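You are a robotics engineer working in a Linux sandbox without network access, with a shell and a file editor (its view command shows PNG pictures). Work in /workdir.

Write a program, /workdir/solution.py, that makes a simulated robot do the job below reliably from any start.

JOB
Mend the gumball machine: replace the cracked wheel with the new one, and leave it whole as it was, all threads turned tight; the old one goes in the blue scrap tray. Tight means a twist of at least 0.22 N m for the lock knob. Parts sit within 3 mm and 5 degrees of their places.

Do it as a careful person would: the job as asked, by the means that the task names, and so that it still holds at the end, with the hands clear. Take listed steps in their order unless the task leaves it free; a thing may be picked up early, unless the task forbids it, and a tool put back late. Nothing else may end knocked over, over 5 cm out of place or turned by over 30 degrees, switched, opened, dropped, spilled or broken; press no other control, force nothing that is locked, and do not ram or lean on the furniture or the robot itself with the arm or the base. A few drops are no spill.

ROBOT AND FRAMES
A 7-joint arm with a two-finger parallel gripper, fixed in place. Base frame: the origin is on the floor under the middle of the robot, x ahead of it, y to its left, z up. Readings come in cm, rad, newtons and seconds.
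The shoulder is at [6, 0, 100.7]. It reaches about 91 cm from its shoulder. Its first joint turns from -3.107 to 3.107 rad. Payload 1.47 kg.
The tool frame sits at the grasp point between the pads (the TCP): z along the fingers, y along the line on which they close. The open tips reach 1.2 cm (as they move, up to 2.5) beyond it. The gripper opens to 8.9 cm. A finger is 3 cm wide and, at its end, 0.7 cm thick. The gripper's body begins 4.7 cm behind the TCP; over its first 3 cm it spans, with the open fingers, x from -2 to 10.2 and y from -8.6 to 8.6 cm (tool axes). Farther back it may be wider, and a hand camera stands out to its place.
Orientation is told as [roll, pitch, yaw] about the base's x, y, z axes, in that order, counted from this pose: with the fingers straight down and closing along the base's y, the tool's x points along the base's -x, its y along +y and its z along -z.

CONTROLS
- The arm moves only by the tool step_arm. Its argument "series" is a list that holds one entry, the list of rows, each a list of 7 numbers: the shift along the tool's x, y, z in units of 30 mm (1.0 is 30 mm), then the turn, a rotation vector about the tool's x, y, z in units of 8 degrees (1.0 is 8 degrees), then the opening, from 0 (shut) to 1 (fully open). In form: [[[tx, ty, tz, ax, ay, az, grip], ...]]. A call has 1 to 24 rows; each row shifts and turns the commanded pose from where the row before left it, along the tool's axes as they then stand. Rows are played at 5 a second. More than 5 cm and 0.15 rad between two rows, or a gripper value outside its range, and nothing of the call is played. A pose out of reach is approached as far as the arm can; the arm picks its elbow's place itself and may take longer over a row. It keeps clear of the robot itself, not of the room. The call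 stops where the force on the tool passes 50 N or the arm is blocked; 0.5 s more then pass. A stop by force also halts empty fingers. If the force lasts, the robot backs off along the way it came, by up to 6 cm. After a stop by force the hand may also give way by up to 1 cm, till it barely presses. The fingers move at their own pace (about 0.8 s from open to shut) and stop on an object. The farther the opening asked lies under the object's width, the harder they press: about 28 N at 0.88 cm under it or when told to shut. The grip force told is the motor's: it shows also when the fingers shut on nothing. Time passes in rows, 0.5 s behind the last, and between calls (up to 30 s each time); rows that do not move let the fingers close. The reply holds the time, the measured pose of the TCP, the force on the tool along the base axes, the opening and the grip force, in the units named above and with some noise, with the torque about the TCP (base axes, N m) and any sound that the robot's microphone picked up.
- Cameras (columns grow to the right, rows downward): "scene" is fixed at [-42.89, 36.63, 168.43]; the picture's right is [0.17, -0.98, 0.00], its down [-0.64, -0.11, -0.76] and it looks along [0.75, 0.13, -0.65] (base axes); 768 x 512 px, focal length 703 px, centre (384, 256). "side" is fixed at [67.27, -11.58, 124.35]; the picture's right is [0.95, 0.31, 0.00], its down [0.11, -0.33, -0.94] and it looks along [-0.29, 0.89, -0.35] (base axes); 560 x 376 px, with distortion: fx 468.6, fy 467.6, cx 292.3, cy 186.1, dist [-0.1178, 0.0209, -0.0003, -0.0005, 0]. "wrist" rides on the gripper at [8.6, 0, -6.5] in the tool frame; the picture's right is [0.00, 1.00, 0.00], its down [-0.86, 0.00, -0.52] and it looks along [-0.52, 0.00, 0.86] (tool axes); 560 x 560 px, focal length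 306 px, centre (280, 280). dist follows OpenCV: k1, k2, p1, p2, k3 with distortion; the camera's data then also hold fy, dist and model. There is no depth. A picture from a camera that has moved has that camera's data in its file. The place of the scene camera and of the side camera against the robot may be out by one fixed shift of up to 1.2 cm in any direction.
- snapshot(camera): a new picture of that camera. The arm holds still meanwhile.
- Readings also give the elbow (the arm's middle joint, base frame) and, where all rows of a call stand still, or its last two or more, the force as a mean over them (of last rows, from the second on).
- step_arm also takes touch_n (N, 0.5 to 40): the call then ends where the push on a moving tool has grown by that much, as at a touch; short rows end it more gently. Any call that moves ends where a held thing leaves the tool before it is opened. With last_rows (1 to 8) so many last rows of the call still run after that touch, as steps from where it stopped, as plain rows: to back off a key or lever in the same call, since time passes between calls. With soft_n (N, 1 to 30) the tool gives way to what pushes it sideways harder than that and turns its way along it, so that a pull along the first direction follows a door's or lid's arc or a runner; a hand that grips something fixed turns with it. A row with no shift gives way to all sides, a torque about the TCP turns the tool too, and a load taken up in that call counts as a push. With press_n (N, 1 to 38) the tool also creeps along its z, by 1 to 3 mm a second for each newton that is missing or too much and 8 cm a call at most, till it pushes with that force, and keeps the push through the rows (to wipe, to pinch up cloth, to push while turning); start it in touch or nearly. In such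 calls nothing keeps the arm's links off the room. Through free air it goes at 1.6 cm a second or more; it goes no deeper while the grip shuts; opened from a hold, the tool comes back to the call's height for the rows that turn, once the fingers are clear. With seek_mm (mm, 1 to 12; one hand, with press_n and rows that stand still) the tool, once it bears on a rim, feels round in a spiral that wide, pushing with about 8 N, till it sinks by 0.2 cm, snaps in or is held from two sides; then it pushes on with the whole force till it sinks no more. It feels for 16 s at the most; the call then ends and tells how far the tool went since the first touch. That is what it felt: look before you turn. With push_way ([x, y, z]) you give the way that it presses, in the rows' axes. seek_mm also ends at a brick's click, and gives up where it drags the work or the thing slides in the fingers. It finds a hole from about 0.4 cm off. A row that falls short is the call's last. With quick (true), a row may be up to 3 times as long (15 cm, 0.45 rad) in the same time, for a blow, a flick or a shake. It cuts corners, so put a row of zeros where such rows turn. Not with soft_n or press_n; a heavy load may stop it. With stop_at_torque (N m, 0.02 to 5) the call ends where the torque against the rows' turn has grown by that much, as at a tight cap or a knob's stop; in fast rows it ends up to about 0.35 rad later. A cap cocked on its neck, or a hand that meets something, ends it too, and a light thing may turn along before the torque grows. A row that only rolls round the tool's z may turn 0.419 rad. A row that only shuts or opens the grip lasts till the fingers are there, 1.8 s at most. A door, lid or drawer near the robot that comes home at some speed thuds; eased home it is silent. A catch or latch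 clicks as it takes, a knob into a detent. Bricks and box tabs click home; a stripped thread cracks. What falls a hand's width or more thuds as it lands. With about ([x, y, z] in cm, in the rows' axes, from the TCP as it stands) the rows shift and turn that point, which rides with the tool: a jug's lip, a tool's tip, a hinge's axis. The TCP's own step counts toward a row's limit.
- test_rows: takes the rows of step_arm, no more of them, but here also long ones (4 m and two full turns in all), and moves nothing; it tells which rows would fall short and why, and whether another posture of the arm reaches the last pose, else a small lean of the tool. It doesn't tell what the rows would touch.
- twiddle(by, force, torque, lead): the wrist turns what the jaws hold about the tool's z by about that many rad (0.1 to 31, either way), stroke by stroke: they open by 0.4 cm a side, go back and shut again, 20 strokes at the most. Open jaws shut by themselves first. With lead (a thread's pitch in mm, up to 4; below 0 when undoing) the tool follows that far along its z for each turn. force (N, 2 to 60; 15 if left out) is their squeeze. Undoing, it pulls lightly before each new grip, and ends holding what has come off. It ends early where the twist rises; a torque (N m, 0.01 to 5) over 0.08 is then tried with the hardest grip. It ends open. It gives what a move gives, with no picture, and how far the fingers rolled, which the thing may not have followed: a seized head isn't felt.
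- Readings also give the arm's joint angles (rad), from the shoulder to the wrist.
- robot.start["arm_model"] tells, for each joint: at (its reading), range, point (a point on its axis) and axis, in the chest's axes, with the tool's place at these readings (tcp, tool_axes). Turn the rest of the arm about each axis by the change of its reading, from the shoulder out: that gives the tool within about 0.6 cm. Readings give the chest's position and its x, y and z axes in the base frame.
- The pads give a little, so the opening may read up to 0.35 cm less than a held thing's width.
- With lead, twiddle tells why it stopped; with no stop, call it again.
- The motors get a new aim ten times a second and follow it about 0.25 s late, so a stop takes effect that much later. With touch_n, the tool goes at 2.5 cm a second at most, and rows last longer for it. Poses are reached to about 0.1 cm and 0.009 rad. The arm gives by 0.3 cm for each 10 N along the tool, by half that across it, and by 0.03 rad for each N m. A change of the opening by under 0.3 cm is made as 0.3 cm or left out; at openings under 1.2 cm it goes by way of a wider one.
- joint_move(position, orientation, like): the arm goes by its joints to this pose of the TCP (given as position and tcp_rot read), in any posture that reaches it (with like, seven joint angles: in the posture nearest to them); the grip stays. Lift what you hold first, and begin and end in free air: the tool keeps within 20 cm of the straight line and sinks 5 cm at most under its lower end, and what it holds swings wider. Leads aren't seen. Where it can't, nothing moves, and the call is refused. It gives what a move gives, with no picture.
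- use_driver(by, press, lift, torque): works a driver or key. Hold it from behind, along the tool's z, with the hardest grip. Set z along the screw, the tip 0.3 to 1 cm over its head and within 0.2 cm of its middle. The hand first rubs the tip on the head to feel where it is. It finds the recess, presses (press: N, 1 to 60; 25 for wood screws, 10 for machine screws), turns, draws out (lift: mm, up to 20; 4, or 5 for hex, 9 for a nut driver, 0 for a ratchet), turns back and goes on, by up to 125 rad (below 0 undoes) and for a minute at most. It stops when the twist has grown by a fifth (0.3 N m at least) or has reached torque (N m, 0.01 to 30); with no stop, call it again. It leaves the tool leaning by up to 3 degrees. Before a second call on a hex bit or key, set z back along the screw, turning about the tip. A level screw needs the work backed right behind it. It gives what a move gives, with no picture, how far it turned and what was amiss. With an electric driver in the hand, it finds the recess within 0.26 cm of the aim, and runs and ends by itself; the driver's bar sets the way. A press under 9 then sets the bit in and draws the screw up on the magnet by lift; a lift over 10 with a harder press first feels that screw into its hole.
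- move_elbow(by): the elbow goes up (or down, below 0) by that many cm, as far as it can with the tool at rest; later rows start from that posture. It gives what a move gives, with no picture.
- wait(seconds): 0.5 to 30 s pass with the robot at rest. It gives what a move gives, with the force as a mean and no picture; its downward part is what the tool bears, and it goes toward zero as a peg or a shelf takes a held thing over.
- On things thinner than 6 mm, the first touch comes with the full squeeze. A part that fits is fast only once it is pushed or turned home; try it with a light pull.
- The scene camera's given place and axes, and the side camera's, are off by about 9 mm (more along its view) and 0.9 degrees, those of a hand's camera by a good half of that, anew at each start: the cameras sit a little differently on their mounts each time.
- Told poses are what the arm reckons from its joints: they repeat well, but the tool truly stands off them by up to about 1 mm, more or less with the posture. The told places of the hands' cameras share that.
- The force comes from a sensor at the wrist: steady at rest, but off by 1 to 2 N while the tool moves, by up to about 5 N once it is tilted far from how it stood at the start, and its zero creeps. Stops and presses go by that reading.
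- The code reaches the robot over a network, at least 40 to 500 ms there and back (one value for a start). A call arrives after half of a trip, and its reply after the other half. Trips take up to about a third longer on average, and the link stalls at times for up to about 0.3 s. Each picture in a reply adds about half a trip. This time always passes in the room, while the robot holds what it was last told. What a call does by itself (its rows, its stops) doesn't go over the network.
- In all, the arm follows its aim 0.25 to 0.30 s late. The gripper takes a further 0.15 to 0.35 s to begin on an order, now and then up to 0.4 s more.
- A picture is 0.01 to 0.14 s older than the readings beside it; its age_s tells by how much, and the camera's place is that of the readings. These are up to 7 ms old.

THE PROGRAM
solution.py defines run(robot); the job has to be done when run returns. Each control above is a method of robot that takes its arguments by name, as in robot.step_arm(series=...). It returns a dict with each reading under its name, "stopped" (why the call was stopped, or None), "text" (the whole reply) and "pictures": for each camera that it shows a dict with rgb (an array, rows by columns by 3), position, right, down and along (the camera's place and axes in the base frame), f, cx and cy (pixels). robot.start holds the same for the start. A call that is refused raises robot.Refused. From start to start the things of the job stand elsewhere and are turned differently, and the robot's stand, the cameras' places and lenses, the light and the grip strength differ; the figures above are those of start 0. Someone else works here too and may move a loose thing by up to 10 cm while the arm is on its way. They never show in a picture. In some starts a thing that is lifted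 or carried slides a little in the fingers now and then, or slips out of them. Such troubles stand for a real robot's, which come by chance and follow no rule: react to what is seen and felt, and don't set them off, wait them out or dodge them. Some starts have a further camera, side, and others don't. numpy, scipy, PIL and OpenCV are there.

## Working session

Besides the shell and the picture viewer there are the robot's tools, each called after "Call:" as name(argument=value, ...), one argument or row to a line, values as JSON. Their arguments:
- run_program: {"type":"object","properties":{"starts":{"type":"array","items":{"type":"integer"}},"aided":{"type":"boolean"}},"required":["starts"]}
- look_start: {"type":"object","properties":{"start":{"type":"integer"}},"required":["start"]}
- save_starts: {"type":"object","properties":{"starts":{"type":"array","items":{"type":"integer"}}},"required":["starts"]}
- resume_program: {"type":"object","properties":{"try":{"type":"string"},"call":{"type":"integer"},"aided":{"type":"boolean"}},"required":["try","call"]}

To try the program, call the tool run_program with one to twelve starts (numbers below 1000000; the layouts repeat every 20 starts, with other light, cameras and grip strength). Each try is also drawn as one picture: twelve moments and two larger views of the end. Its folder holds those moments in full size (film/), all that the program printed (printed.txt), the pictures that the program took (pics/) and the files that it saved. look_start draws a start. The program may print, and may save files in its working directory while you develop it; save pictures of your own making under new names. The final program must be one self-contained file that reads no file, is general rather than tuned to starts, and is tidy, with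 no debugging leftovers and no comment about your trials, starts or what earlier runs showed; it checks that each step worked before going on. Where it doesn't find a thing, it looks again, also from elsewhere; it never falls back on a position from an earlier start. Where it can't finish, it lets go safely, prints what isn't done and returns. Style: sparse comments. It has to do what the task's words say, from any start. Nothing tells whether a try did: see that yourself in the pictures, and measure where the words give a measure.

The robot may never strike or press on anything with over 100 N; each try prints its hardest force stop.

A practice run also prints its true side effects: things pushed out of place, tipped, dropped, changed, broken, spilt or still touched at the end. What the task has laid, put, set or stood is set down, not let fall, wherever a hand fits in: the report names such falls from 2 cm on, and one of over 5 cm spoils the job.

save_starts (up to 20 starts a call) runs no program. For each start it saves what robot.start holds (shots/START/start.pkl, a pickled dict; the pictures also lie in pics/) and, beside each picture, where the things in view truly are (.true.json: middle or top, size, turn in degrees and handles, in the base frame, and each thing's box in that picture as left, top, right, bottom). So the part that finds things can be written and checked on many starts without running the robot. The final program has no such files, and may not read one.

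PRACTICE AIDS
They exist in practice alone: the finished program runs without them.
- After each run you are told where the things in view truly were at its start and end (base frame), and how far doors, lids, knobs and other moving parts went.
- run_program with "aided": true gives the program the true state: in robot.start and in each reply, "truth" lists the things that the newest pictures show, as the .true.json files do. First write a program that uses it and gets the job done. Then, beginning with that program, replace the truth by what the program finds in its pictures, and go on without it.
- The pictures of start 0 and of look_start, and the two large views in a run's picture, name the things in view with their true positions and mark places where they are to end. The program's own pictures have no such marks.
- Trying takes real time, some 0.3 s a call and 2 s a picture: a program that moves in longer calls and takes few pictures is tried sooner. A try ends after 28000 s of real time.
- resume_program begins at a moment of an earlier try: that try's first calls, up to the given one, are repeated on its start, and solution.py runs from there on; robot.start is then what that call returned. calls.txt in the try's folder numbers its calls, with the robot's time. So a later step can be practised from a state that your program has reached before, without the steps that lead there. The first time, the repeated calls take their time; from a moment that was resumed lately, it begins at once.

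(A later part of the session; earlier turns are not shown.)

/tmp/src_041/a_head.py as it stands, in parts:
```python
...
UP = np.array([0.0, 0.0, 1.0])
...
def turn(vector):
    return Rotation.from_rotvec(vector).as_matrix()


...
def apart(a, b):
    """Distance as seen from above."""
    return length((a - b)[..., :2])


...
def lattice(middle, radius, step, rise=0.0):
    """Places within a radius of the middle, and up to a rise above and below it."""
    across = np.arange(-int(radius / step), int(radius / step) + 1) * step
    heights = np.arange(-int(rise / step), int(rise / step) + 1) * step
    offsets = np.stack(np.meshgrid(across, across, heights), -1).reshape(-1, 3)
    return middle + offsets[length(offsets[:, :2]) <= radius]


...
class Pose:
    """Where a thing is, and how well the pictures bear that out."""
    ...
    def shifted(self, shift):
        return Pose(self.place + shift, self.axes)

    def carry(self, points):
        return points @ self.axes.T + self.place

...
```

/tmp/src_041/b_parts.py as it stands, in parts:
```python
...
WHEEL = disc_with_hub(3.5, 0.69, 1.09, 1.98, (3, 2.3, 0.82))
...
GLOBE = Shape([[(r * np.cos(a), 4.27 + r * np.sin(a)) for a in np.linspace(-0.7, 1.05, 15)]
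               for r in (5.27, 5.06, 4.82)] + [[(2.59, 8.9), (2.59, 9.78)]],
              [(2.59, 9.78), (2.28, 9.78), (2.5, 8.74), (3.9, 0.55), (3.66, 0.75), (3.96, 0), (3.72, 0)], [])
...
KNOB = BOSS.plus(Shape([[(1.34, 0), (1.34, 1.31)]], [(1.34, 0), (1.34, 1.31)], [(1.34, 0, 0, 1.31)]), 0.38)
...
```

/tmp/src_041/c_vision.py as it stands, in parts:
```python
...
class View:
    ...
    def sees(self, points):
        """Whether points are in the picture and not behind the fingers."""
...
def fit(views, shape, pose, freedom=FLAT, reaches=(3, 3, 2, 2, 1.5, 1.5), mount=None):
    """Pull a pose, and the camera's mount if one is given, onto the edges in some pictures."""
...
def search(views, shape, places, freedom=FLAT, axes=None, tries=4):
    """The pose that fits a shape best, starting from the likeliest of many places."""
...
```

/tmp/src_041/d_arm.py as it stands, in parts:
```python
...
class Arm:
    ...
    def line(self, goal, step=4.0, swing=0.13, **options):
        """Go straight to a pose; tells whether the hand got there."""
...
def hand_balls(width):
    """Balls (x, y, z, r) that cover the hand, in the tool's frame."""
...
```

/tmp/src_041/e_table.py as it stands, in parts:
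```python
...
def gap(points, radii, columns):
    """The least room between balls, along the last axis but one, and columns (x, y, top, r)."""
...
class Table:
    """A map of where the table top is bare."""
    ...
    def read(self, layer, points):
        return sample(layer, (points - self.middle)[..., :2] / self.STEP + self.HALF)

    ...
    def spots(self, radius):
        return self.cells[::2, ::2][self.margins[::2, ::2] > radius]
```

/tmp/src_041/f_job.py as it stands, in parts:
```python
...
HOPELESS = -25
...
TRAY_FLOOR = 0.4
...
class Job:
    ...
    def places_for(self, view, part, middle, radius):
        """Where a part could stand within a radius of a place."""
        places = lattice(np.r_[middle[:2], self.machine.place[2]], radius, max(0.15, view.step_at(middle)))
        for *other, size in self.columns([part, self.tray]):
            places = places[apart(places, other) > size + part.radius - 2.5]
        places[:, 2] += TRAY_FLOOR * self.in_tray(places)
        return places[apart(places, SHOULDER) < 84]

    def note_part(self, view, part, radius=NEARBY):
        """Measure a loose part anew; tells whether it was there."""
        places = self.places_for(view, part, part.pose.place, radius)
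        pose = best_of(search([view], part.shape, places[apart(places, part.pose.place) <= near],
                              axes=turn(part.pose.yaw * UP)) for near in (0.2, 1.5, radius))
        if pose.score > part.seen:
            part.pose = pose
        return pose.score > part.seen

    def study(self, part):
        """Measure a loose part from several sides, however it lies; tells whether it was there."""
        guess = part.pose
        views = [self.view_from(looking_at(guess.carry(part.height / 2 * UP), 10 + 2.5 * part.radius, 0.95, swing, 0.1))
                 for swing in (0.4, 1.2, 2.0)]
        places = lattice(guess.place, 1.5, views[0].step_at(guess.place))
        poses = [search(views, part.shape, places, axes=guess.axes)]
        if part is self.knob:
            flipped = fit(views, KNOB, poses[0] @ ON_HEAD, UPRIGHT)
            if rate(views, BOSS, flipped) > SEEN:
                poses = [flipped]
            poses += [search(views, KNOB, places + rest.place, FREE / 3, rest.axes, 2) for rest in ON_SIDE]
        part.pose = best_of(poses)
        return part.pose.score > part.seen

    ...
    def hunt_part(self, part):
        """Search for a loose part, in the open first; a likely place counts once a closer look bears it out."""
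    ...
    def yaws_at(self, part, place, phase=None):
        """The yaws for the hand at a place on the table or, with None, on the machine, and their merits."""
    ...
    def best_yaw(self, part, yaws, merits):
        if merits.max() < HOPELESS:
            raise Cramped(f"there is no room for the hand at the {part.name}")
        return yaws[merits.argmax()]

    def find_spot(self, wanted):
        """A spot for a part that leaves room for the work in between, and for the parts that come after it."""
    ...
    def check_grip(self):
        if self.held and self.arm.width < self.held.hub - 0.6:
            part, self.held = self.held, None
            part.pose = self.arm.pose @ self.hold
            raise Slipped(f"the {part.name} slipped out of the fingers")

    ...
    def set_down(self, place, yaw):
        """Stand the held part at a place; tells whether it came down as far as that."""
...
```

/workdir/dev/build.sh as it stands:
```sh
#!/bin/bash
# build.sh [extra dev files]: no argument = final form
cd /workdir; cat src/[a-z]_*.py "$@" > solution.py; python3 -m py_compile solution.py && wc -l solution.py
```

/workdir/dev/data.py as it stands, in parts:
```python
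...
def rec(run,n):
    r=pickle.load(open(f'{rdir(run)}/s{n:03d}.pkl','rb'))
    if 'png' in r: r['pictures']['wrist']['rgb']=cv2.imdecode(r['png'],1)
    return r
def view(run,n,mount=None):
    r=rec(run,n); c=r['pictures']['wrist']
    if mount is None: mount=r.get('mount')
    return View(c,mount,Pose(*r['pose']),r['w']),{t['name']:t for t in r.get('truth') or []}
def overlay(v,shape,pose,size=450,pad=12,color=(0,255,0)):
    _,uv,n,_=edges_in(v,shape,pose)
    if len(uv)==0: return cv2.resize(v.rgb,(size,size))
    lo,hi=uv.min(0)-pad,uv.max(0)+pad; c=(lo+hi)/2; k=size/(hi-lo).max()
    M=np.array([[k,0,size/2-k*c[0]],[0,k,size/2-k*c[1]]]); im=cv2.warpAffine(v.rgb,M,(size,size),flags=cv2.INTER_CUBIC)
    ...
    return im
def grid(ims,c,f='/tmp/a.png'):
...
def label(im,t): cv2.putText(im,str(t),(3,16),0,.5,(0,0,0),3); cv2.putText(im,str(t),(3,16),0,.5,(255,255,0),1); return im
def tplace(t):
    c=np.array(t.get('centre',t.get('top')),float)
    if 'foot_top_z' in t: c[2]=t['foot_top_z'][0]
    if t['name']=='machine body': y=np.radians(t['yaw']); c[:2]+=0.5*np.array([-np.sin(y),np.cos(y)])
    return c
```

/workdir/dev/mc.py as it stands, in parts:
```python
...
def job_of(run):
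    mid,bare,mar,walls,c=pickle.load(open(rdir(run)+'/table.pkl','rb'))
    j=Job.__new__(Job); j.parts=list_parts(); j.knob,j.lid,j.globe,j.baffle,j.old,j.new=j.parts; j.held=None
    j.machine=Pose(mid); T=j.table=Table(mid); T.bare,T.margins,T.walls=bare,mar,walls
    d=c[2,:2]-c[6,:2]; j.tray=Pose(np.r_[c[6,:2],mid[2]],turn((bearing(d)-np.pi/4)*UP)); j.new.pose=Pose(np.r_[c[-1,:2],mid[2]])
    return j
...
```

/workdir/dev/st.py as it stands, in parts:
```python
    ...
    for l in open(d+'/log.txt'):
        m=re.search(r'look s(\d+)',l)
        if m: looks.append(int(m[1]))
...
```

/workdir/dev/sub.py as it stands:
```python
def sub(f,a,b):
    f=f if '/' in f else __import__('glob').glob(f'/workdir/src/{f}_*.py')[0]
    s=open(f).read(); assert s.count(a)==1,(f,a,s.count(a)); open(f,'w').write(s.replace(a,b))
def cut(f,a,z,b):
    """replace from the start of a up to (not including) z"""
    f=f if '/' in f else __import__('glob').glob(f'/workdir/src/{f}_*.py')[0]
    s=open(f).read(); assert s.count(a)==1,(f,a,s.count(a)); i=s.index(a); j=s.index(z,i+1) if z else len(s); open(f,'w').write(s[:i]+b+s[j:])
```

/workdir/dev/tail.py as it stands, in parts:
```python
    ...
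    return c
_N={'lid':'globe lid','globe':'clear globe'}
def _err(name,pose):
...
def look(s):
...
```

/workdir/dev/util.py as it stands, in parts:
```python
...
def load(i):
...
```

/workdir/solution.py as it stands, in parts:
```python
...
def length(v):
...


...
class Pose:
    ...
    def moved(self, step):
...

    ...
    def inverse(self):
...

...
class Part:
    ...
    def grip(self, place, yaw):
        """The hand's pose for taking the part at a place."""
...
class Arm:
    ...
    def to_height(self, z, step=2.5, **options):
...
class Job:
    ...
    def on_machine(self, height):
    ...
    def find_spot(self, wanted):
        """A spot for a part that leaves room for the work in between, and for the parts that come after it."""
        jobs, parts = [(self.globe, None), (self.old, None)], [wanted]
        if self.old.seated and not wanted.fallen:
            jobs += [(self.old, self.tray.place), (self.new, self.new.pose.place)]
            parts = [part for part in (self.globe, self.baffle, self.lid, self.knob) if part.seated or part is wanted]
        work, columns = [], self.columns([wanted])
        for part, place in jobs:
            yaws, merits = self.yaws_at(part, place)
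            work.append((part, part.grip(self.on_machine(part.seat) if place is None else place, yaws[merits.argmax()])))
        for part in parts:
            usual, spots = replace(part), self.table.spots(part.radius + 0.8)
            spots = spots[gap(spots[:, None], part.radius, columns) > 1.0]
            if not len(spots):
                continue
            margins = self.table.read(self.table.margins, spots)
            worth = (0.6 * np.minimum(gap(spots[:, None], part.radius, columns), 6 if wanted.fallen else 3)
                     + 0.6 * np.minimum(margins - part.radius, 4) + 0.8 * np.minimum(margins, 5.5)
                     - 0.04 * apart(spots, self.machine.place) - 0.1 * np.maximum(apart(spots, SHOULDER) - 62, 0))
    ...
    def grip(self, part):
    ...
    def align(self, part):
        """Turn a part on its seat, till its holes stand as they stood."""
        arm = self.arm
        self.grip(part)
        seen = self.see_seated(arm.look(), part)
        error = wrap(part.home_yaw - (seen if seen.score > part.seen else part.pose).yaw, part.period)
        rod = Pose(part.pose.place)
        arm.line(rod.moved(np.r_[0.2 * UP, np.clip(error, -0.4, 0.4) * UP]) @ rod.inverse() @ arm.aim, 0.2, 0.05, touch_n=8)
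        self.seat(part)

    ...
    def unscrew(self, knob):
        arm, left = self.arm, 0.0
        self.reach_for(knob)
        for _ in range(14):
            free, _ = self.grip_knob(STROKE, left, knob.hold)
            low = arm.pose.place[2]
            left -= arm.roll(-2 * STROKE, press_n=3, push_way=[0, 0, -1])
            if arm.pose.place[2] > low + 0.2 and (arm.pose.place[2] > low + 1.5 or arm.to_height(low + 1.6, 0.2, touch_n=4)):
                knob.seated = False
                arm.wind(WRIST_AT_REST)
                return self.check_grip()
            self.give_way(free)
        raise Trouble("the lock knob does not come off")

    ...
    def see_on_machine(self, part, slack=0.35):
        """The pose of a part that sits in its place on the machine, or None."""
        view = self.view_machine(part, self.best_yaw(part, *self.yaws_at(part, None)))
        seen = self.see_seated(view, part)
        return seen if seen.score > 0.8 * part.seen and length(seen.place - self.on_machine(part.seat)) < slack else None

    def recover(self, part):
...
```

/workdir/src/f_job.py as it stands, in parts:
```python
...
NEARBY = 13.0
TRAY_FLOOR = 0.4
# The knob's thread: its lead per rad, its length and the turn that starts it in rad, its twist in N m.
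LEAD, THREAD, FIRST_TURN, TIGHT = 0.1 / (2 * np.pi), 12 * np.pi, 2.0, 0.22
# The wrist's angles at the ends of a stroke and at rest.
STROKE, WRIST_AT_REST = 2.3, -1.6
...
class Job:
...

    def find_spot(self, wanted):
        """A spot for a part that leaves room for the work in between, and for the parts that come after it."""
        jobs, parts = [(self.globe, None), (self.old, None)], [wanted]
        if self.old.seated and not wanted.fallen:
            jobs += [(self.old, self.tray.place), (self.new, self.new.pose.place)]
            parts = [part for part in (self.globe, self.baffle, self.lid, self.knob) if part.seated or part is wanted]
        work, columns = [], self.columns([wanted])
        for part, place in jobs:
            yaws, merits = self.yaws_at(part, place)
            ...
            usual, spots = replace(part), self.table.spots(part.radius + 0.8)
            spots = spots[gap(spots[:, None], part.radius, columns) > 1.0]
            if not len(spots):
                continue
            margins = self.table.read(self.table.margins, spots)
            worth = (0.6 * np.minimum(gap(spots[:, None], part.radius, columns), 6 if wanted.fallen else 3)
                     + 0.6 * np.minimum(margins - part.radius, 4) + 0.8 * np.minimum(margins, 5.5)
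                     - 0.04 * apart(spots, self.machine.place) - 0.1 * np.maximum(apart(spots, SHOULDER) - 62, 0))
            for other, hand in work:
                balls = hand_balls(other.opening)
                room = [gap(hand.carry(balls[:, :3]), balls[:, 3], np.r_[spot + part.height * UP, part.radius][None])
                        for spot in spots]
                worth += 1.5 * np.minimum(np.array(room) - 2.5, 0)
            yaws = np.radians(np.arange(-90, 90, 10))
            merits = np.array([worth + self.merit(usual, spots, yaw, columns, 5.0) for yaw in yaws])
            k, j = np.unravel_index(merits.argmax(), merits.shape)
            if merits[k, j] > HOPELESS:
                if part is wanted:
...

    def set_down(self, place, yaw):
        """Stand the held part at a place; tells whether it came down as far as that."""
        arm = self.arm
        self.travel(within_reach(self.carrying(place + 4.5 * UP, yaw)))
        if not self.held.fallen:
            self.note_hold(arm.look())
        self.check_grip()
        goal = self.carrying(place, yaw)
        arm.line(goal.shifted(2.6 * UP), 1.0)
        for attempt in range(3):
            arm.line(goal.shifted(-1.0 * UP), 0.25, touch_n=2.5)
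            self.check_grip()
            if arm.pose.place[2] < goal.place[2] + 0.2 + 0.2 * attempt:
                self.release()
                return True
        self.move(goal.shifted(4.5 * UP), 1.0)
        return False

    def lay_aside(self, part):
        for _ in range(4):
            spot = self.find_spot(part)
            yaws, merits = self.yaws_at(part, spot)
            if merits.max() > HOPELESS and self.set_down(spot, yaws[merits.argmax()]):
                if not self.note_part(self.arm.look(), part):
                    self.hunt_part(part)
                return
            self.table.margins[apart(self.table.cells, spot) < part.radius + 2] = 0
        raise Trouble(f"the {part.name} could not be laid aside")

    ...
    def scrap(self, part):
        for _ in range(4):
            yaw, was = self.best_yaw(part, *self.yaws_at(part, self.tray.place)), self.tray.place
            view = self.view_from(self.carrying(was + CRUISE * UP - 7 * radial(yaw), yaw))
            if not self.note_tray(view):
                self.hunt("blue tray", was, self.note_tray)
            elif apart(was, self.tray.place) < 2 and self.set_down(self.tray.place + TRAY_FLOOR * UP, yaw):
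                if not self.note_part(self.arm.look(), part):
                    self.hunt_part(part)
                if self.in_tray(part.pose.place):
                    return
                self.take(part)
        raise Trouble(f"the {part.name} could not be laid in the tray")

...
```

View /tmp/a.png

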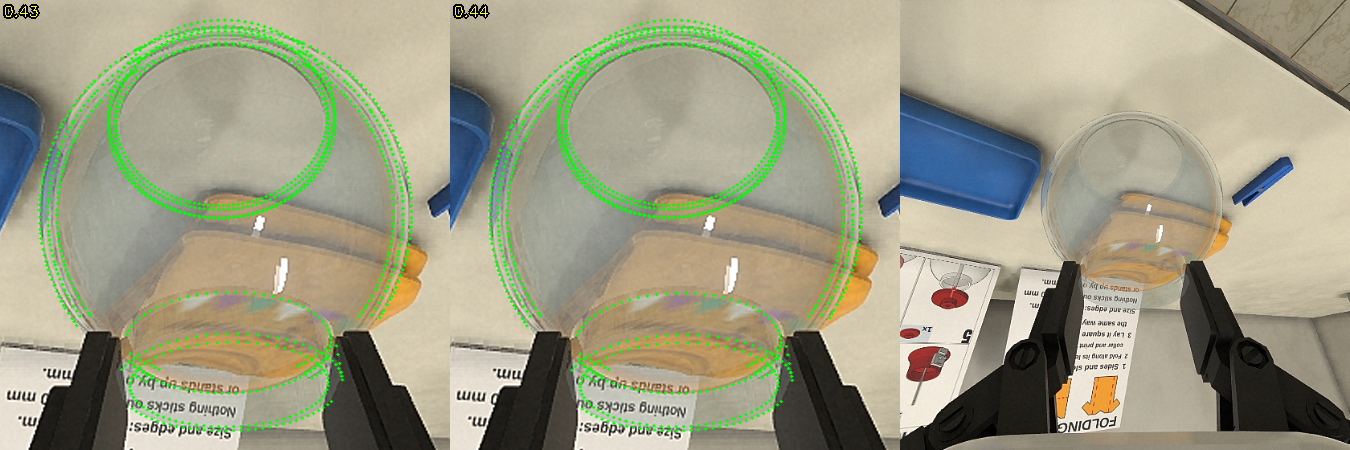

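```bash
cd /workdir && cat > /tmp/e.py <<'E'
import sys; sys.path.insert(0,'dev')
from sub import *
sub('f','''    def set_down(self, place, yaw):
        """Stand the held part at a place; tells whether it came down as far as that."""''','''    def set_down(self, place, yaw, early):
        """Stand the held part at a place, unless it bears too early."""''')
sub('f','''        for attempt in range(3):
            arm.line(goal.shifted(-1.0 * UP), 0.25, touch_n=2.5)
            self.check_grip()
            if arm.pose.place[2] < goal.place[2] + 0.2 + 0.2 * attempt:
''','''        for allowed in (0.2, 0.4, early):
            arm.line(goal.shifted(-1.0 * UP), 0.25, touch_n=2.5)
            self.check_grip()
            if arm.pose.place[2] < goal.place[2] + allowed:
''')
sub('f','''        for _ in range(4):
            spot = self.find_spot(part)
            yaws, merits = self.yaws_at(part, spot)
            if merits.max() > HOPELESS and self.set_down(spot, yaws[merits.argmax()]):
                if not self.note_part(self.arm.look(), part):
                    self.hunt_part(part)
                return
            self.table.margins[apart(self.table.cells, spot) < part.radius + 2] = 0
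''','''        tried = []
        for early in EARLY:
            tried.append(self.find_spot(part, tried))
            yaws, merits = self.yaws_at(part, tried[-1])
            if merits.max() > HOPELESS and self.set_down(tried[-1], yaws[merits.argmax()], early):
                if not self.note_part(self.arm.look(), part):
                    self.hunt_part(part)
                return
''')
sub('f','''        for _ in range(4):
            yaw, was = self.best_yaw(part, *self.yaws_at(part, self.tray.place)), self.tray.place''','''        for early in EARLY:
            yaw, was = self.best_yaw(part, *self.yaws_at(part, self.tray.place)), self.tray.place''')
sub('f','self.set_down(self.tray.place + TRAY_FLOOR * UP, yaw)','self.set_down(self.tray.place + TRAY_FLOOR * UP, yaw, early)')
sub('f','def find_spot(self, wanted):','def find_spot(self, wanted, tried):')
sub('f','''            for other, hand in work:
''','''            for spot in tried:
                worth -= 3 * (apart(spots, spot) < 1.5) + 2 * (apart(spots, spot) < part.radius + 2)
            for other, hand in work:
''')
sub('f','''TRAY_FLOOR = 0.4
''','''TRAY_FLOOR = 0.4
# How early a part may bear, try by try: if it does so again and again, it has slid in the fingers.
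EARLY = (0.6, 1.3, 1.3, 1.6)
''')
E
python3 /tmp/e.py && sed -i 's/_wrap(Job,.find_spot.,None,lambda s,r,p:r)/_wrap(Job,"find_spot",None,lambda s,r,*a:r)/' dev/tail.py && grep -n find_spot dev/tail.py; sed -n '/^ 59[0-9]/,/^ 66[0-9]/p' runs/041_start34/log.txt | cut -c1-170 | head -60; sed -n '/^ 19[0-9]/,/^ 24[0-9]/p' runs/041_start34/log.txt | cut -c1-170 | head -30
```

```text
66:_wrap(Job,"find_spot",None,lambda s,r,*a:r)
 594      > [35.13, 36.1, 96.77] F [-0.3, 0.2, 0.4] w 2.52 stopped in row 10: the force on the tool changed by as much as was asked; the commanded pose now lies on the ro
 597      look s50 [35.16 36.12 98.4 ] j [ 0.6 -0.2  0.3  2.2 -0.2  0.9 -2.3]
 597    note_hold -> hold [0.8  0.09 4.  ] [35.44 36.29 94.34] sc 0.73 yaw -0 lean 0.2 ERR [-0.06  0.09  0.04] (true yaw -36.0 tilt 0)
 602      > [35.18, 36.14, 96.85] F [0.1, 0.2, -0.1] w 2.52 stopped in row 9: the force on the tool changed by as much as was asked; the commanded pose now lies on the ro
 602    feel_for_hole [35.18 36.14 96.85]
 609       > [35.05, 36.06, 94.32] F [0.0, 0.2, 1.0] w 2.52 stopped in row 4: it sank and bears again, or is held from two sides; the commanded pose is now the measured o
 609    feel_for_hole -> [35.05 36.06 94.32]
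 610     > [35.05, 36.08, 94.32] F [0.2, 0.7, 0.6] w 2.52 stopped in row 4: the force on the tool changed by as much as was asked; the commanded pose now lies on the row'
 610   release [35.37 36.26 90.26] sc 0.00 yaw -0 lean 0.5 ERR [ 0.07  0.16 -0.04] (true yaw -35.0 tilt 0) F [0.2 0.7 0.6]
 617    look s51 [ 33.07  35.88 100.  ] j [ 0.6 -0.2  0.3  2.2 -0.1  0.9 -2.3]
 617  note_machine -> True [35.4  36.28 73.93] sc 0.56 yaw -0 lean 0.0 ERR [ 0.05  0.23 -0.07] (true yaw -45.0 tilt 0)
 617  see_seated -> lid [35.35 36.28 90.3 ] sc 0.64 yaw 0 lean 0.0 ERR [0.05 0.18 0.  ] (true yaw -35.0 tilt 0)
 617  take lock knob
 621     look s52 [21.48 40.3  88.94] j [ 0.8 -0.   0.4  2.3  0.   0.9 -2.4]
 621   note_part -> False lock knob [21.45 40.35 73.93] sc 0.45 yaw -70 lean 0.0 ERR [ 0.05  0.15 -0.07] (true yaw -169.0 tilt 0)
 621   hunt lock knob
 625      look s53 [ 14.12  34.05 101.33] j [ 0.9 -0.5  0.4  2.4  0.2  1.2 -2.6]
 625    study [21.38 40.29 73.93] sc 0.50 yaw -0 lean 0.0 ERR [-0.02  0.09 -0.07] (true yaw -169.0 tilt 0)
 629       look s54 [22.3  41.24 80.25] j [ 0.8  0.2  0.4  2.4 -0.2  0.5 -2.6]
 633       look s55 [22.71 40.23 80.27] j [ 0.9  0.2  0.3  2.4 -0.3  0.6 -1.7]
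 637       look s56 [22.26 39.3  80.24] j [ 1.   0.2  0.2  2.4 -0.2  0.7 -1. ]
 637    study -> True lock knob [21.48 40.36 73.93] sc 0.56 yaw -0 lean 0.0 ERR [ 0.08  0.16 -0.07] (true yaw -169.0 tilt 0) mid [21.48 40.36 74.93]
 643     look s57 [21.45 40.33 88.89] j [ 0.9 -0.   0.3  2.3  0.   0.9 -2.4]
 643   note_part -> False lock knob [21.48 40.36 73.93] sc 0.56 yaw -0 lean 0.0 ERR [ 0.08  0.16 -0.07] (true yaw -169.0 tilt 0)
 643   hunt lock knob
 647      look s58 [ 14.13  34.11 101.32] j [ 1.  -0.5  0.3  2.4  0.1  1.2 -2.6]
 647    study [21.36 40.32 73.93] sc 0.53 yaw -0 lean 0.0 ERR [-0.04  0.12 -0.07] (true yaw -169.0 tilt 0)
 651       look s59 [22.28 41.24 80.26] j [ 0.9  0.2  0.3  2.4 -0.2  0.5 -2.6]
 655       look s60 [22.75 40.33 80.35] j [ 1.   0.2  0.2  2.4 -0.2  0.6 -1.8]
 659       look s61 [22.29 39.31 80.31] j [ 1.1  0.2  0.1  2.4 -0.2  0.7 -1. ]
 659    study -> True lock knob [21.46 40.35 73.93] sc 0.55 yaw -0 lean 0.0 ERR [ 0.06  0.15 -0.07] (true yaw -169.0 tilt 0) mid [21.46 40.35 74.93]
 666     look s62 [21.51 40.37 88.97] j [ 1.  -0.   0.2  2.3  0.   0.9 -2.4]
 197   grasp -> True w 2.6 F [ 0.3 -1.   0.3] hold [0.81 0.   3.99] g 28.6
 198     > [35.08, 36.22, 96.61] F [0.1, 0.0, 0.0] w 0.0 stopped in row 5: the held thing left the tool; the commanded pose is now the measured one
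 198  recover lid
 202  take lid
 204     look s11 [ 33.1   35.76 100.02] j [ 0.5 -0.3  0.5  2.2 -0.1  0.9 -2.3]
 204   note_machine -> True [35.38 36.26 73.93] sc 0.56 yaw -0 lean 0.0 ERR [ 0.02  0.21 -0.07] (true yaw -45.0 tilt 0)
 211   grasp -> True w 2.57 F [ 0.3 -2.4  0.6] hold [0.81 0.   4.03] g 28.6
 214  lay_aside lid
 214   find_spot -> [ 1.39 63.26 73.93]
 222     look s12 [ 1.18 63.07 82.5 ] j [ 1.2  0.7  0.7  1.7 -0.8  0.8 -1.9]
 222   note_hold -> hold [0.82 0.02 3.95] [ 1.3  63.25 78.47] sc 0.73 yaw 43 lean 0.5 ERR [-0.    0.05  0.07] (true yaw 7.0 tilt 0)
 228     > [1.19, 63.09, 78.01] F [-0.1, 0.5, 0.5] w 2.52 stopped in row 13: the force on the tool changed by as much as was asked; the commanded pose now lies on the row
 228   release [ 1.33 63.3  73.99] sc 0.00 yaw 43 lean 0.0 ERR [-0.07  0.1  -0.01] (true yaw 7.0 tilt 0) F [-0.1  0.5  0.5]
 233     look s13 [ 1.2  63.03 82.5 ] j [ 1.2  0.7  0.7  1.7 -0.8  0.8 -1.9]
 233   note_part -> True lid [ 1.36 63.37 73.93] sc 0.71 yaw 43 lean 0.0 ERR [-0.04  0.17 -0.07] (true yaw 7.0 tilt 0)
 233  take globe
 238     look s14 [ 32.38  35.69 100.08] j [ 0.5 -0.3  0.5  2.3 -0.2  0.9 -2.3]
 238   note_machine -> True [35.38 36.26 73.93] sc 0.57 yaw -0 lean 0.0 ERR [ 0.02  0.2  -0.07] (true yaw -45.0 tilt 0)
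 246   grasp -> True w 5.2 F [-0.1  0.   0.5] hold [ 3.58  0.   10.72] g 28.6
```

```bash
cd /workdir && cat > /tmp/q.py <<'E'
import sys; sys.path.insert(0,'dev')
from data import *
ims=[]
for n in (52,57,62):
    v,t=view('41_34',n)
    c=tplace(t['lock knob'])
    p=fit([v],KNOB,Pose(np.array([21.46,40.35,73.93])))
    print(n,p.place,p.score,v.grain)
    ims+= [label(overlay(v,KNOB,p,400,25),'%.2f'%p.score)]
ims+=[cv2.resize(v.rgb,(400,400))]
grid(ims,4)
E
python3 /tmp/q.py; cat runs/04[1]_*/log.txt runs/036_*/log.txt | grep -E 'note_part -> ' | awk '{k=$5; for(i=1;i<=NF;i++) if($i=="sc") s=$(i+1); print $4,k,s}' | sort | awk '{key=$1" "$2; n[key]++; if(n[key]<=6) m[key]=m[key]" "$3} END{for(k in n) print k,n[k],m[k]}'
```

```text
52 [21.42 40.34 73.93] 0.372094211411038 1.034463882446289
57 [21.4  40.34 73.93] 0.33924138396190334 1.0397720336914062
62 [21.43 40.33 73.93] 0.40483969389194124 1.0410101413726807
True cracked 20  0.74 0.75 0.76 0.78 0.79 0.79
True baffle 80  0.56 0.59 0.62 0.63 0.63 0.63
True new 83  0.47 0.51 0.52 0.53 0.54 0.55
True lid 84  0.61 0.65 0.66 0.67 0.68 0.68
False new 1  0.75
True globe 95  0.25 0.25 0.25 0.26 0.26 0.26
False globe 17  0.00 0.00 0.00 0.00 0.00 0.00
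False lock 2  0.45 0.56
True lock 85  0.39 0.41 0.41 0.41 0.42 0.42
```

View /tmp/a.png

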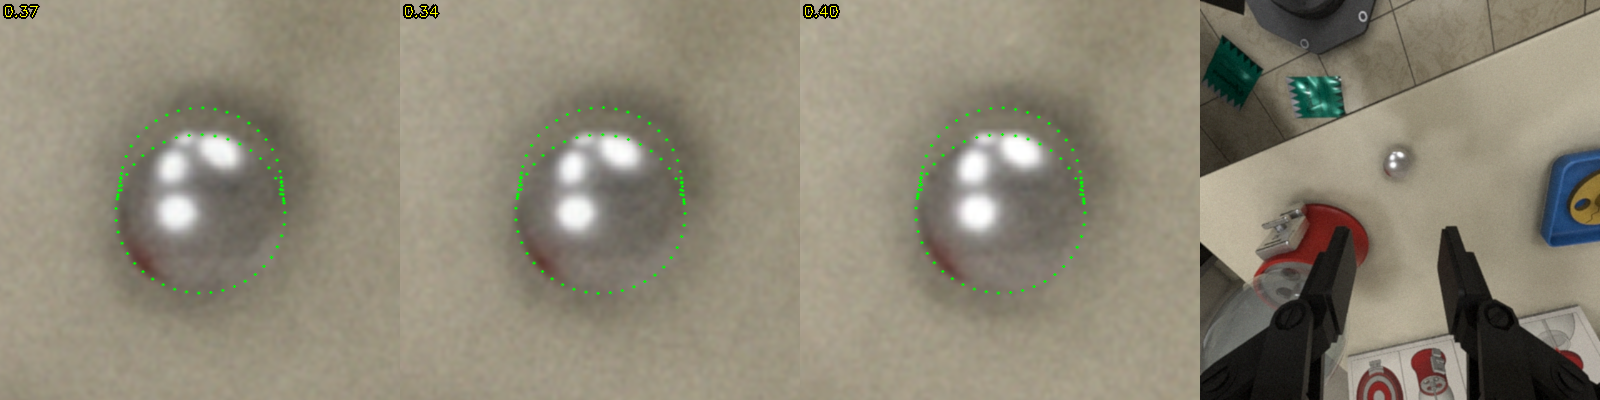

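```bash
cd /workdir && cat > /tmp/q.py <<'E'
import sys,re; sys.path.insert(0,'dev')
from data import *
from multiprocessing import Pool
rng=np.random.default_rng(0)
def job(d):
    run=d.split('/')[-1].replace('start',''); out=[]
    mid,bare,margins,walls,cols=pickle.load(open(d+'/table.pkl','rb'))
    T=Table(mid); T.margins=margins
    L=open(d+'/log.txt').read().split('\n')
    for a,b in zip(L,L[1:]):
        m=re.search(r'look s(\d+)',a); k=re.search(r'note_part -> \w+ (lock knob|globe)',b)
        if not(m and k): continue
        v,t=view(run,int(m[1]))
        name='clear globe' if k[1]=='globe' else k[1]; shape=GLOBE if k[1]=='globe' else KNOB
        if name not in t: continue
        c=tplace(t[name]); c[2]=mid[2]
        if t[name]['foot_top_z'][0]>74.5 or t[name].get('tilt',0)>10: continue
        own=search([v],shape,lattice(c,0.3,0.15)).score
        sp=T.spots(3.0 if shape is KNOB else 5.5)
        for o in t.values():
            cc=np.array(o.get('centre',o.get('top'))); sp=sp[apart(sp,cc)>max(o.get('size',[3,3])[:2])/2+(2.5 if shape is KNOB else 5)]
        sp=sp[v.sees(sp)&(apart(sp,c)<20)]
        em=[search([v],shape,lattice(s,0.3,0.15)).score for s in sp[rng.permutation(len(sp))[:3]]]
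        out.append((k[1],own,em))
    return out
with Pool(8) as p: R=sum(p.map(job,glob.glob('/workdir/runs/041_*')+glob.glob('/workdir/runs/036_*')),[])
for k in ('lock knob','globe'):
    own=[r[1] for r in R if r[0]==k]; em=sum([r[2] for r in R if r[0]==k],[])
    print(k,len(own),np.percentile(own,[0,5,25,50]),len(em),np.percentile(em,[50,90,98,100]))
E
nproc; time python3 /tmp/q.py
```

```text
2
lock knob 86 [0.31 0.4  0.57 0.63] 258 [0.07 0.11 0.15 0.23]
globe 86 [0.27 0.3  0.37 0.41] 216 [0.05 0.08 0.1  0.13]
real	0m35.094s
user	1m8.753s
sys	0m0.436s
```

```bash
cd /workdir && cat > /tmp/e.py <<'E'
import sys; sys.path.insert(0,'dev')
from sub import *
cut('f','''        """Measure a loose part anew; tells whether it was there."""''','''    def study(''','''        """Measure a loose part anew, with less proof asked where it was before; tells whether it was there."""
        was = part.pose

        def proof(pose):
            return pose.score - part.seen * (0.7 if apart(pose.place, was.place) < 0.4 else 1)

        places = self.places_for(view, part, was.place, radius)
        pose = max((search([view], part.shape, places[apart(places, was.place) <= near], axes=turn(was.yaw * UP))
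                    for near in (0.2, 1.5, radius)), key=proof)
        if proof(pose) > 0:
            part.pose = pose
        return proof(pose) > 0

''')
E
python3 /tmp/e.py && sed -n '/def note_part/,/def note_tray/p' src/f_job.py | head -22; grep -B8 -A12 'note_part -> False new' runs/041_*/log.txt runs/036_*/log.txt | cut -c1-200 | head -30; awk 'length>120{print FILENAME": "FNR": "length}' src/*.py
```

```text
    def note_part(self, view, part, radius=NEARBY):
        """Measure a loose part anew, with less proof asked where it was before; tells whether it was there."""
        was = part.pose

        def proof(pose):
            return pose.score - part.seen * (0.7 if apart(pose.place, was.place) < 0.4 else 1)

        places = self.places_for(view, part, was.place, radius)
        pose = max((search([view], part.shape, places[apart(places, was.place) <= near], axes=turn(was.yaw * UP))
                    for near in (0.2, 1.5, radius)), key=proof)
        if proof(pose) > 0:
            part.pose = pose
        return proof(pose) > 0

    def study(self, part):
        """Measure a loose part from several sides, however it lies; tells whether it was there."""
        guess = part.pose
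        views = [self.view_from(looking_at(guess.carry(part.height / 2 * UP), 10 + 2.5 * part.radius, 0.95, swing, 0.1))
                 for swing in (0.4, 1.2, 2.0)]
        places = lattice(guess.place, 1.5, views[0].step_at(guess.place))
        poses = [search(views, part.shape, places, axes=guess.axes)]
        if part is self.knob:
runs/041_start36/log.txt- 318     look s22 [26.33 57.78 82.72] j [ 0.8  0.6  0.6  1.9 -1.4  0.8 -1.2]
runs/041_start36/log.txt- 318   note_part -> True cracked wheel [26.91 58.14 74.47] sc 0.79 yaw 76 lean 0.0 ERR [0.11 0.04 0.07] (true yaw -14.0 tilt 0)
runs/041_start36/log.txt- 318  take new wheel
runs/041_start36/log.txt- 322     look s23 [26.67 43.34 89.1 ] j [ 0.8  0.3  0.6  2.  -0.8  1.3 -0.8]
runs/041_start36/log.txt- 322   note_part -> True new wheel [30.82 41.39 74.07] sc 0.82 yaw 49 lean 0.0 ERR [ 0.12 -0.01  0.07] (true yaw -42.0 tilt 0)
runs/041_start36/log.txt- 325     look s24 [30.27 41.7  82.32] j [ 0.8  0.4  0.5  2.1 -1.   1.1 -0.7]
runs/041_start36/log.txt- 325   note_part -> True new wheel [30.82 41.38 74.07] sc 0.75 yaw 49 lean 0.0 ERR [ 0.12 -0.02  0.07] (true yaw -42.0 tilt 0)
runs/041_start36/log.txt- 330     look s25 [30.19 41.64 77.84] j [ 0.8  0.5  0.5  2.1 -1.1  1.1 -0.7]
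runs/041_start36/log.txt: 330   note_part -> False new wheel [30.82 41.38 74.07] sc 0.75 yaw 49 lean 0.0 ERR [ 0.12 -0.02  0.07] (true yaw -42.0 tilt 0)
runs/041_start36/log.txt- 333   grasp -> True w 2.04 F [ 0.3  0.5 -0.3] hold [1.79 0.   3.39] g 28.8
runs/041_start36/log.txt- 334  put_on new wheel
runs/041_start36/log.txt- 339     look s26 [40.3  35.8  98.43] j [ 0.6  0.1  0.5  2.  -0.8  1.2 -1.2]
runs/041_start36/log.txt- 339   note_machine -> True [46.01 32.53 74.07] sc 0.71 yaw -0 lean 0.0 ERR [0.05 0.07 0.07] (true yaw -45.0 tilt 0)
runs/041_start36/log.txt- 339   note_hold -> hold [1.79 0.05 3.31] [40.85 35.52 94.72] sc 0.77 yaw 42 lean 0.2 ERR [0.05 0.02 0.12] (true yaw -50.0 tilt 0)
runs/041_start36/log.txt- 339   thread new wheel
runs/041_start36/log.txt- 342      look s27 [45.47 32.82 98.18] j [ 0.5  0.1  0.4  2.  -0.8  1.1 -1.3]
runs/041_start36/log.txt- 342    note_hold -> hold [1.76 0.05 3.32] [46.04 32.52 94.48] sc 0.78 yaw 40 lean 0.2 ERR [0.04 0.02 0.08] (true yaw -50.0 tilt 0)
runs/041_start36/log.txt- 358     > [45.42, 32.77, 82.42] F [0.4, 1.3, -0.5] w 2.04 stopped in row 10: the force on the tool changed by as much as was asked; the commanded pose now lies on the row's l
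runs/041_start36/log.txt- 358   release [45.99 32.48 78.72] sc 0.00 yaw 40 lean 0.1 ERR [-0.01 -0.02  0.12] (true yaw -50.0 tilt 0) F [ 0.4  1.3 -0.5]
runs/041_start36/log.txt- 367    look s28 [ 40.03  32.64 100.2 ] j [ 0.6 -0.3  0.4  2.4 -0.7  0.7 -1.8]
runs/041_start36/log.txt- 367  note_machine -> True [46.05 32.54 74.07] sc 0.68 yaw -0 lean 0.0 ERR [0.09 0.09 0.07] (true yaw -45.0 tilt 0)
src/f_job.py: 228: 121
src/f_job.py: 646: 124
src/f_job.py: 685: 125
src/f_job.py: 750: 121
```

```bash
cd /workdir && cat > /tmp/q.py <<'E'
import sys; sys.path.insert(0,'dev')
from data import *
ims=[]
for n in (24,25):
    v,t=view('41_36',n)
    p0=Pose(np.array([30.82,41.38,74.07]),turn(np.radians(49)*UP))
    p=search([v],WHEEL,lattice(p0.place,0.2,0.15),axes=p0.axes)
    print(n,p.place,p.score,v.grain,t['new wheel'])
    ims+= [label(overlay(v,WHEEL,p,400,25),'%.2f'%p.score)]
ims+=[cv2.resize(v.rgb,(400,400))]
grid(ims,3)
E
python3 /tmp/q.py
```

```text
24 [30.82 41.38 74.07] 0.7501865069637909 0.8803485035896301 {'name': 'new wheel', 'centre': [30.7, 41.4, 75.0], 'size': [7.0, 7.0, 2.0], 'yaw': -42.0, 'tilt': 0, 'foot_top_z': [74.0, 76.0]}
25 [30.94 41.33 74.07] 0.3679788606760675 0.8121080994606018 {'name': 'new wheel', 'centre': [30.7, 41.4, 75.0], 'size': [7.0, 7.0, 2.0], 'yaw': -42.0, 'tilt': 0, 'foot_top_z': [74.0, 76.0]}
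```

View /tmp/a.png

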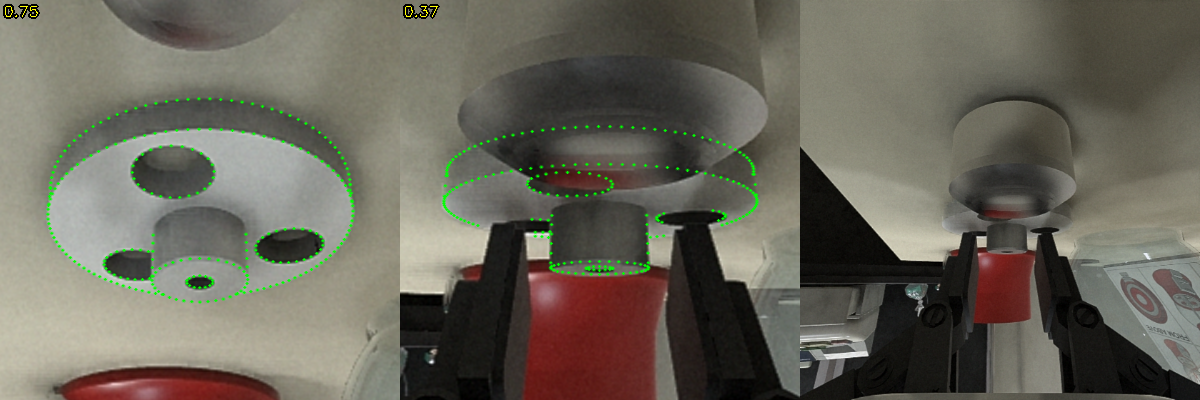

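```bash
cd /workdir && grep -E 'lock knob' runs/041_start36/log.txt | cut -c1-170 | head -14; cat > /tmp/q.py <<'E'
import sys; sys.path.insert(0,'dev')
from data import *
r=rec('41_36',25); hand=Pose(*r['pose']); b=hand_balls(3.3); P=hand.carry(b[:,:3])
t={x['name']:x for x in r['truth']}['lock knob']; print(t)
c=np.array([[*t['centre'][:2],76,1.4]])
for p,q in zip(P,b): 
    g=gap(p[None],q[3],c)
    if g<3: print(q,p,g)
print(r['pictures']['wrist']['position'])
E
python3 /tmp/q.py
```

```text
  30  unscrew lock knob
 148  lay_aside lock knob
 164   note_part -> True lock knob [24.04 44.56 74.07] sc 0.68 yaw -123 lean 0.0 ERR [ 0.04 -0.04  0.07] (true yaw 139.0 tilt 0)
 545  take lock knob
 549   note_part -> True lock knob [23.5  44.92 74.07] sc 0.41 yaw -123 lean 0.0 ERR [-0.5   0.32  0.07] (true yaw 139.0 tilt 0)
 552   note_part -> True lock knob [24.07 44.61 74.07] sc 0.50 yaw -123 lean 0.0 ERR [0.07 0.01 0.07] (true yaw 139.0 tilt 0)
 557   note_part -> True lock knob [24.07 44.59 74.07] sc 0.74 yaw -123 lean 0.0 ERR [ 0.07 -0.01  0.07] (true yaw 139.0 tilt 0)
 561  screw_on lock knob
 567   thread lock knob
{'name': 'lock knob', 'centre': [24.0, 44.6, 75.0], 'size': [2.7, 2.7, 2.0], 'yaw': 139.0, 'tilt': 0, 'foot_top_z': [74.0, 76.0]}
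[ 9.  0. -8.  2.] [19.38 46.88 78.63] 2.5839543779835834
[20.49 46.41 77.63]
```

```bash
cd /workdir && cat > /tmp/e.py <<'E'
import sys; sys.path.insert(0,'dev')
from sub import *
sub('f','''            work.append((part, part.grip(self.on_machine(part.seat) if place is None else place, yaws[merits.argmax()])))
''','''            foot = self.on_machine(part.seat) if place is None else place
            work.append((part, part.grip(foot, yaws[merits.argmax()])))
''')
sub('f','''        arm.line(rod.moved(np.r_[0.2 * UP, np.clip(error, -0.4, 0.4) * UP]) @ rod.inverse() @ arm.aim, 0.2, 0.05, touch_n=8)
''','''        turned = rod.moved(np.r_[0.2 * UP, np.clip(error, -0.4, 0.4) * UP])
        arm.line(turned @ rod.inverse() @ arm.aim, 0.2, 0.05, touch_n=8)
''')
sub('f','''            if arm.pose.place[2] > low + 0.2 and (arm.pose.place[2] > low + 1.5 or arm.to_height(low + 1.6, 0.2, touch_n=4)):
''','''            risen = arm.pose.place[2] - low
            if risen > 1.5 or risen > 0.2 and arm.to_height(low + 1.6, 0.2, touch_n=4):
''')
sub('f','''        return seen if seen.score > 0.8 * part.seen and length(seen.place - self.on_machine(part.seat)) < slack else None
''','''        in_place = length(seen.place - self.on_machine(part.seat)) < slack
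        return seen if in_place and seen.score > 0.8 * part.seen else None
''')
E
python3 /tmp/e.py && awk 'length>120{print FILENAME": "FNR": "length}' src/*.py; dev/build.sh; python3 -m pyflakes solution.py 2>&1 | head; dev/build.sh dev/tail.py; rm -rf runs/0[0-2]*/s*.pkl
```

```text
1565 solution.py
python3.13: No module named pyflakes
1645 solution.py
```

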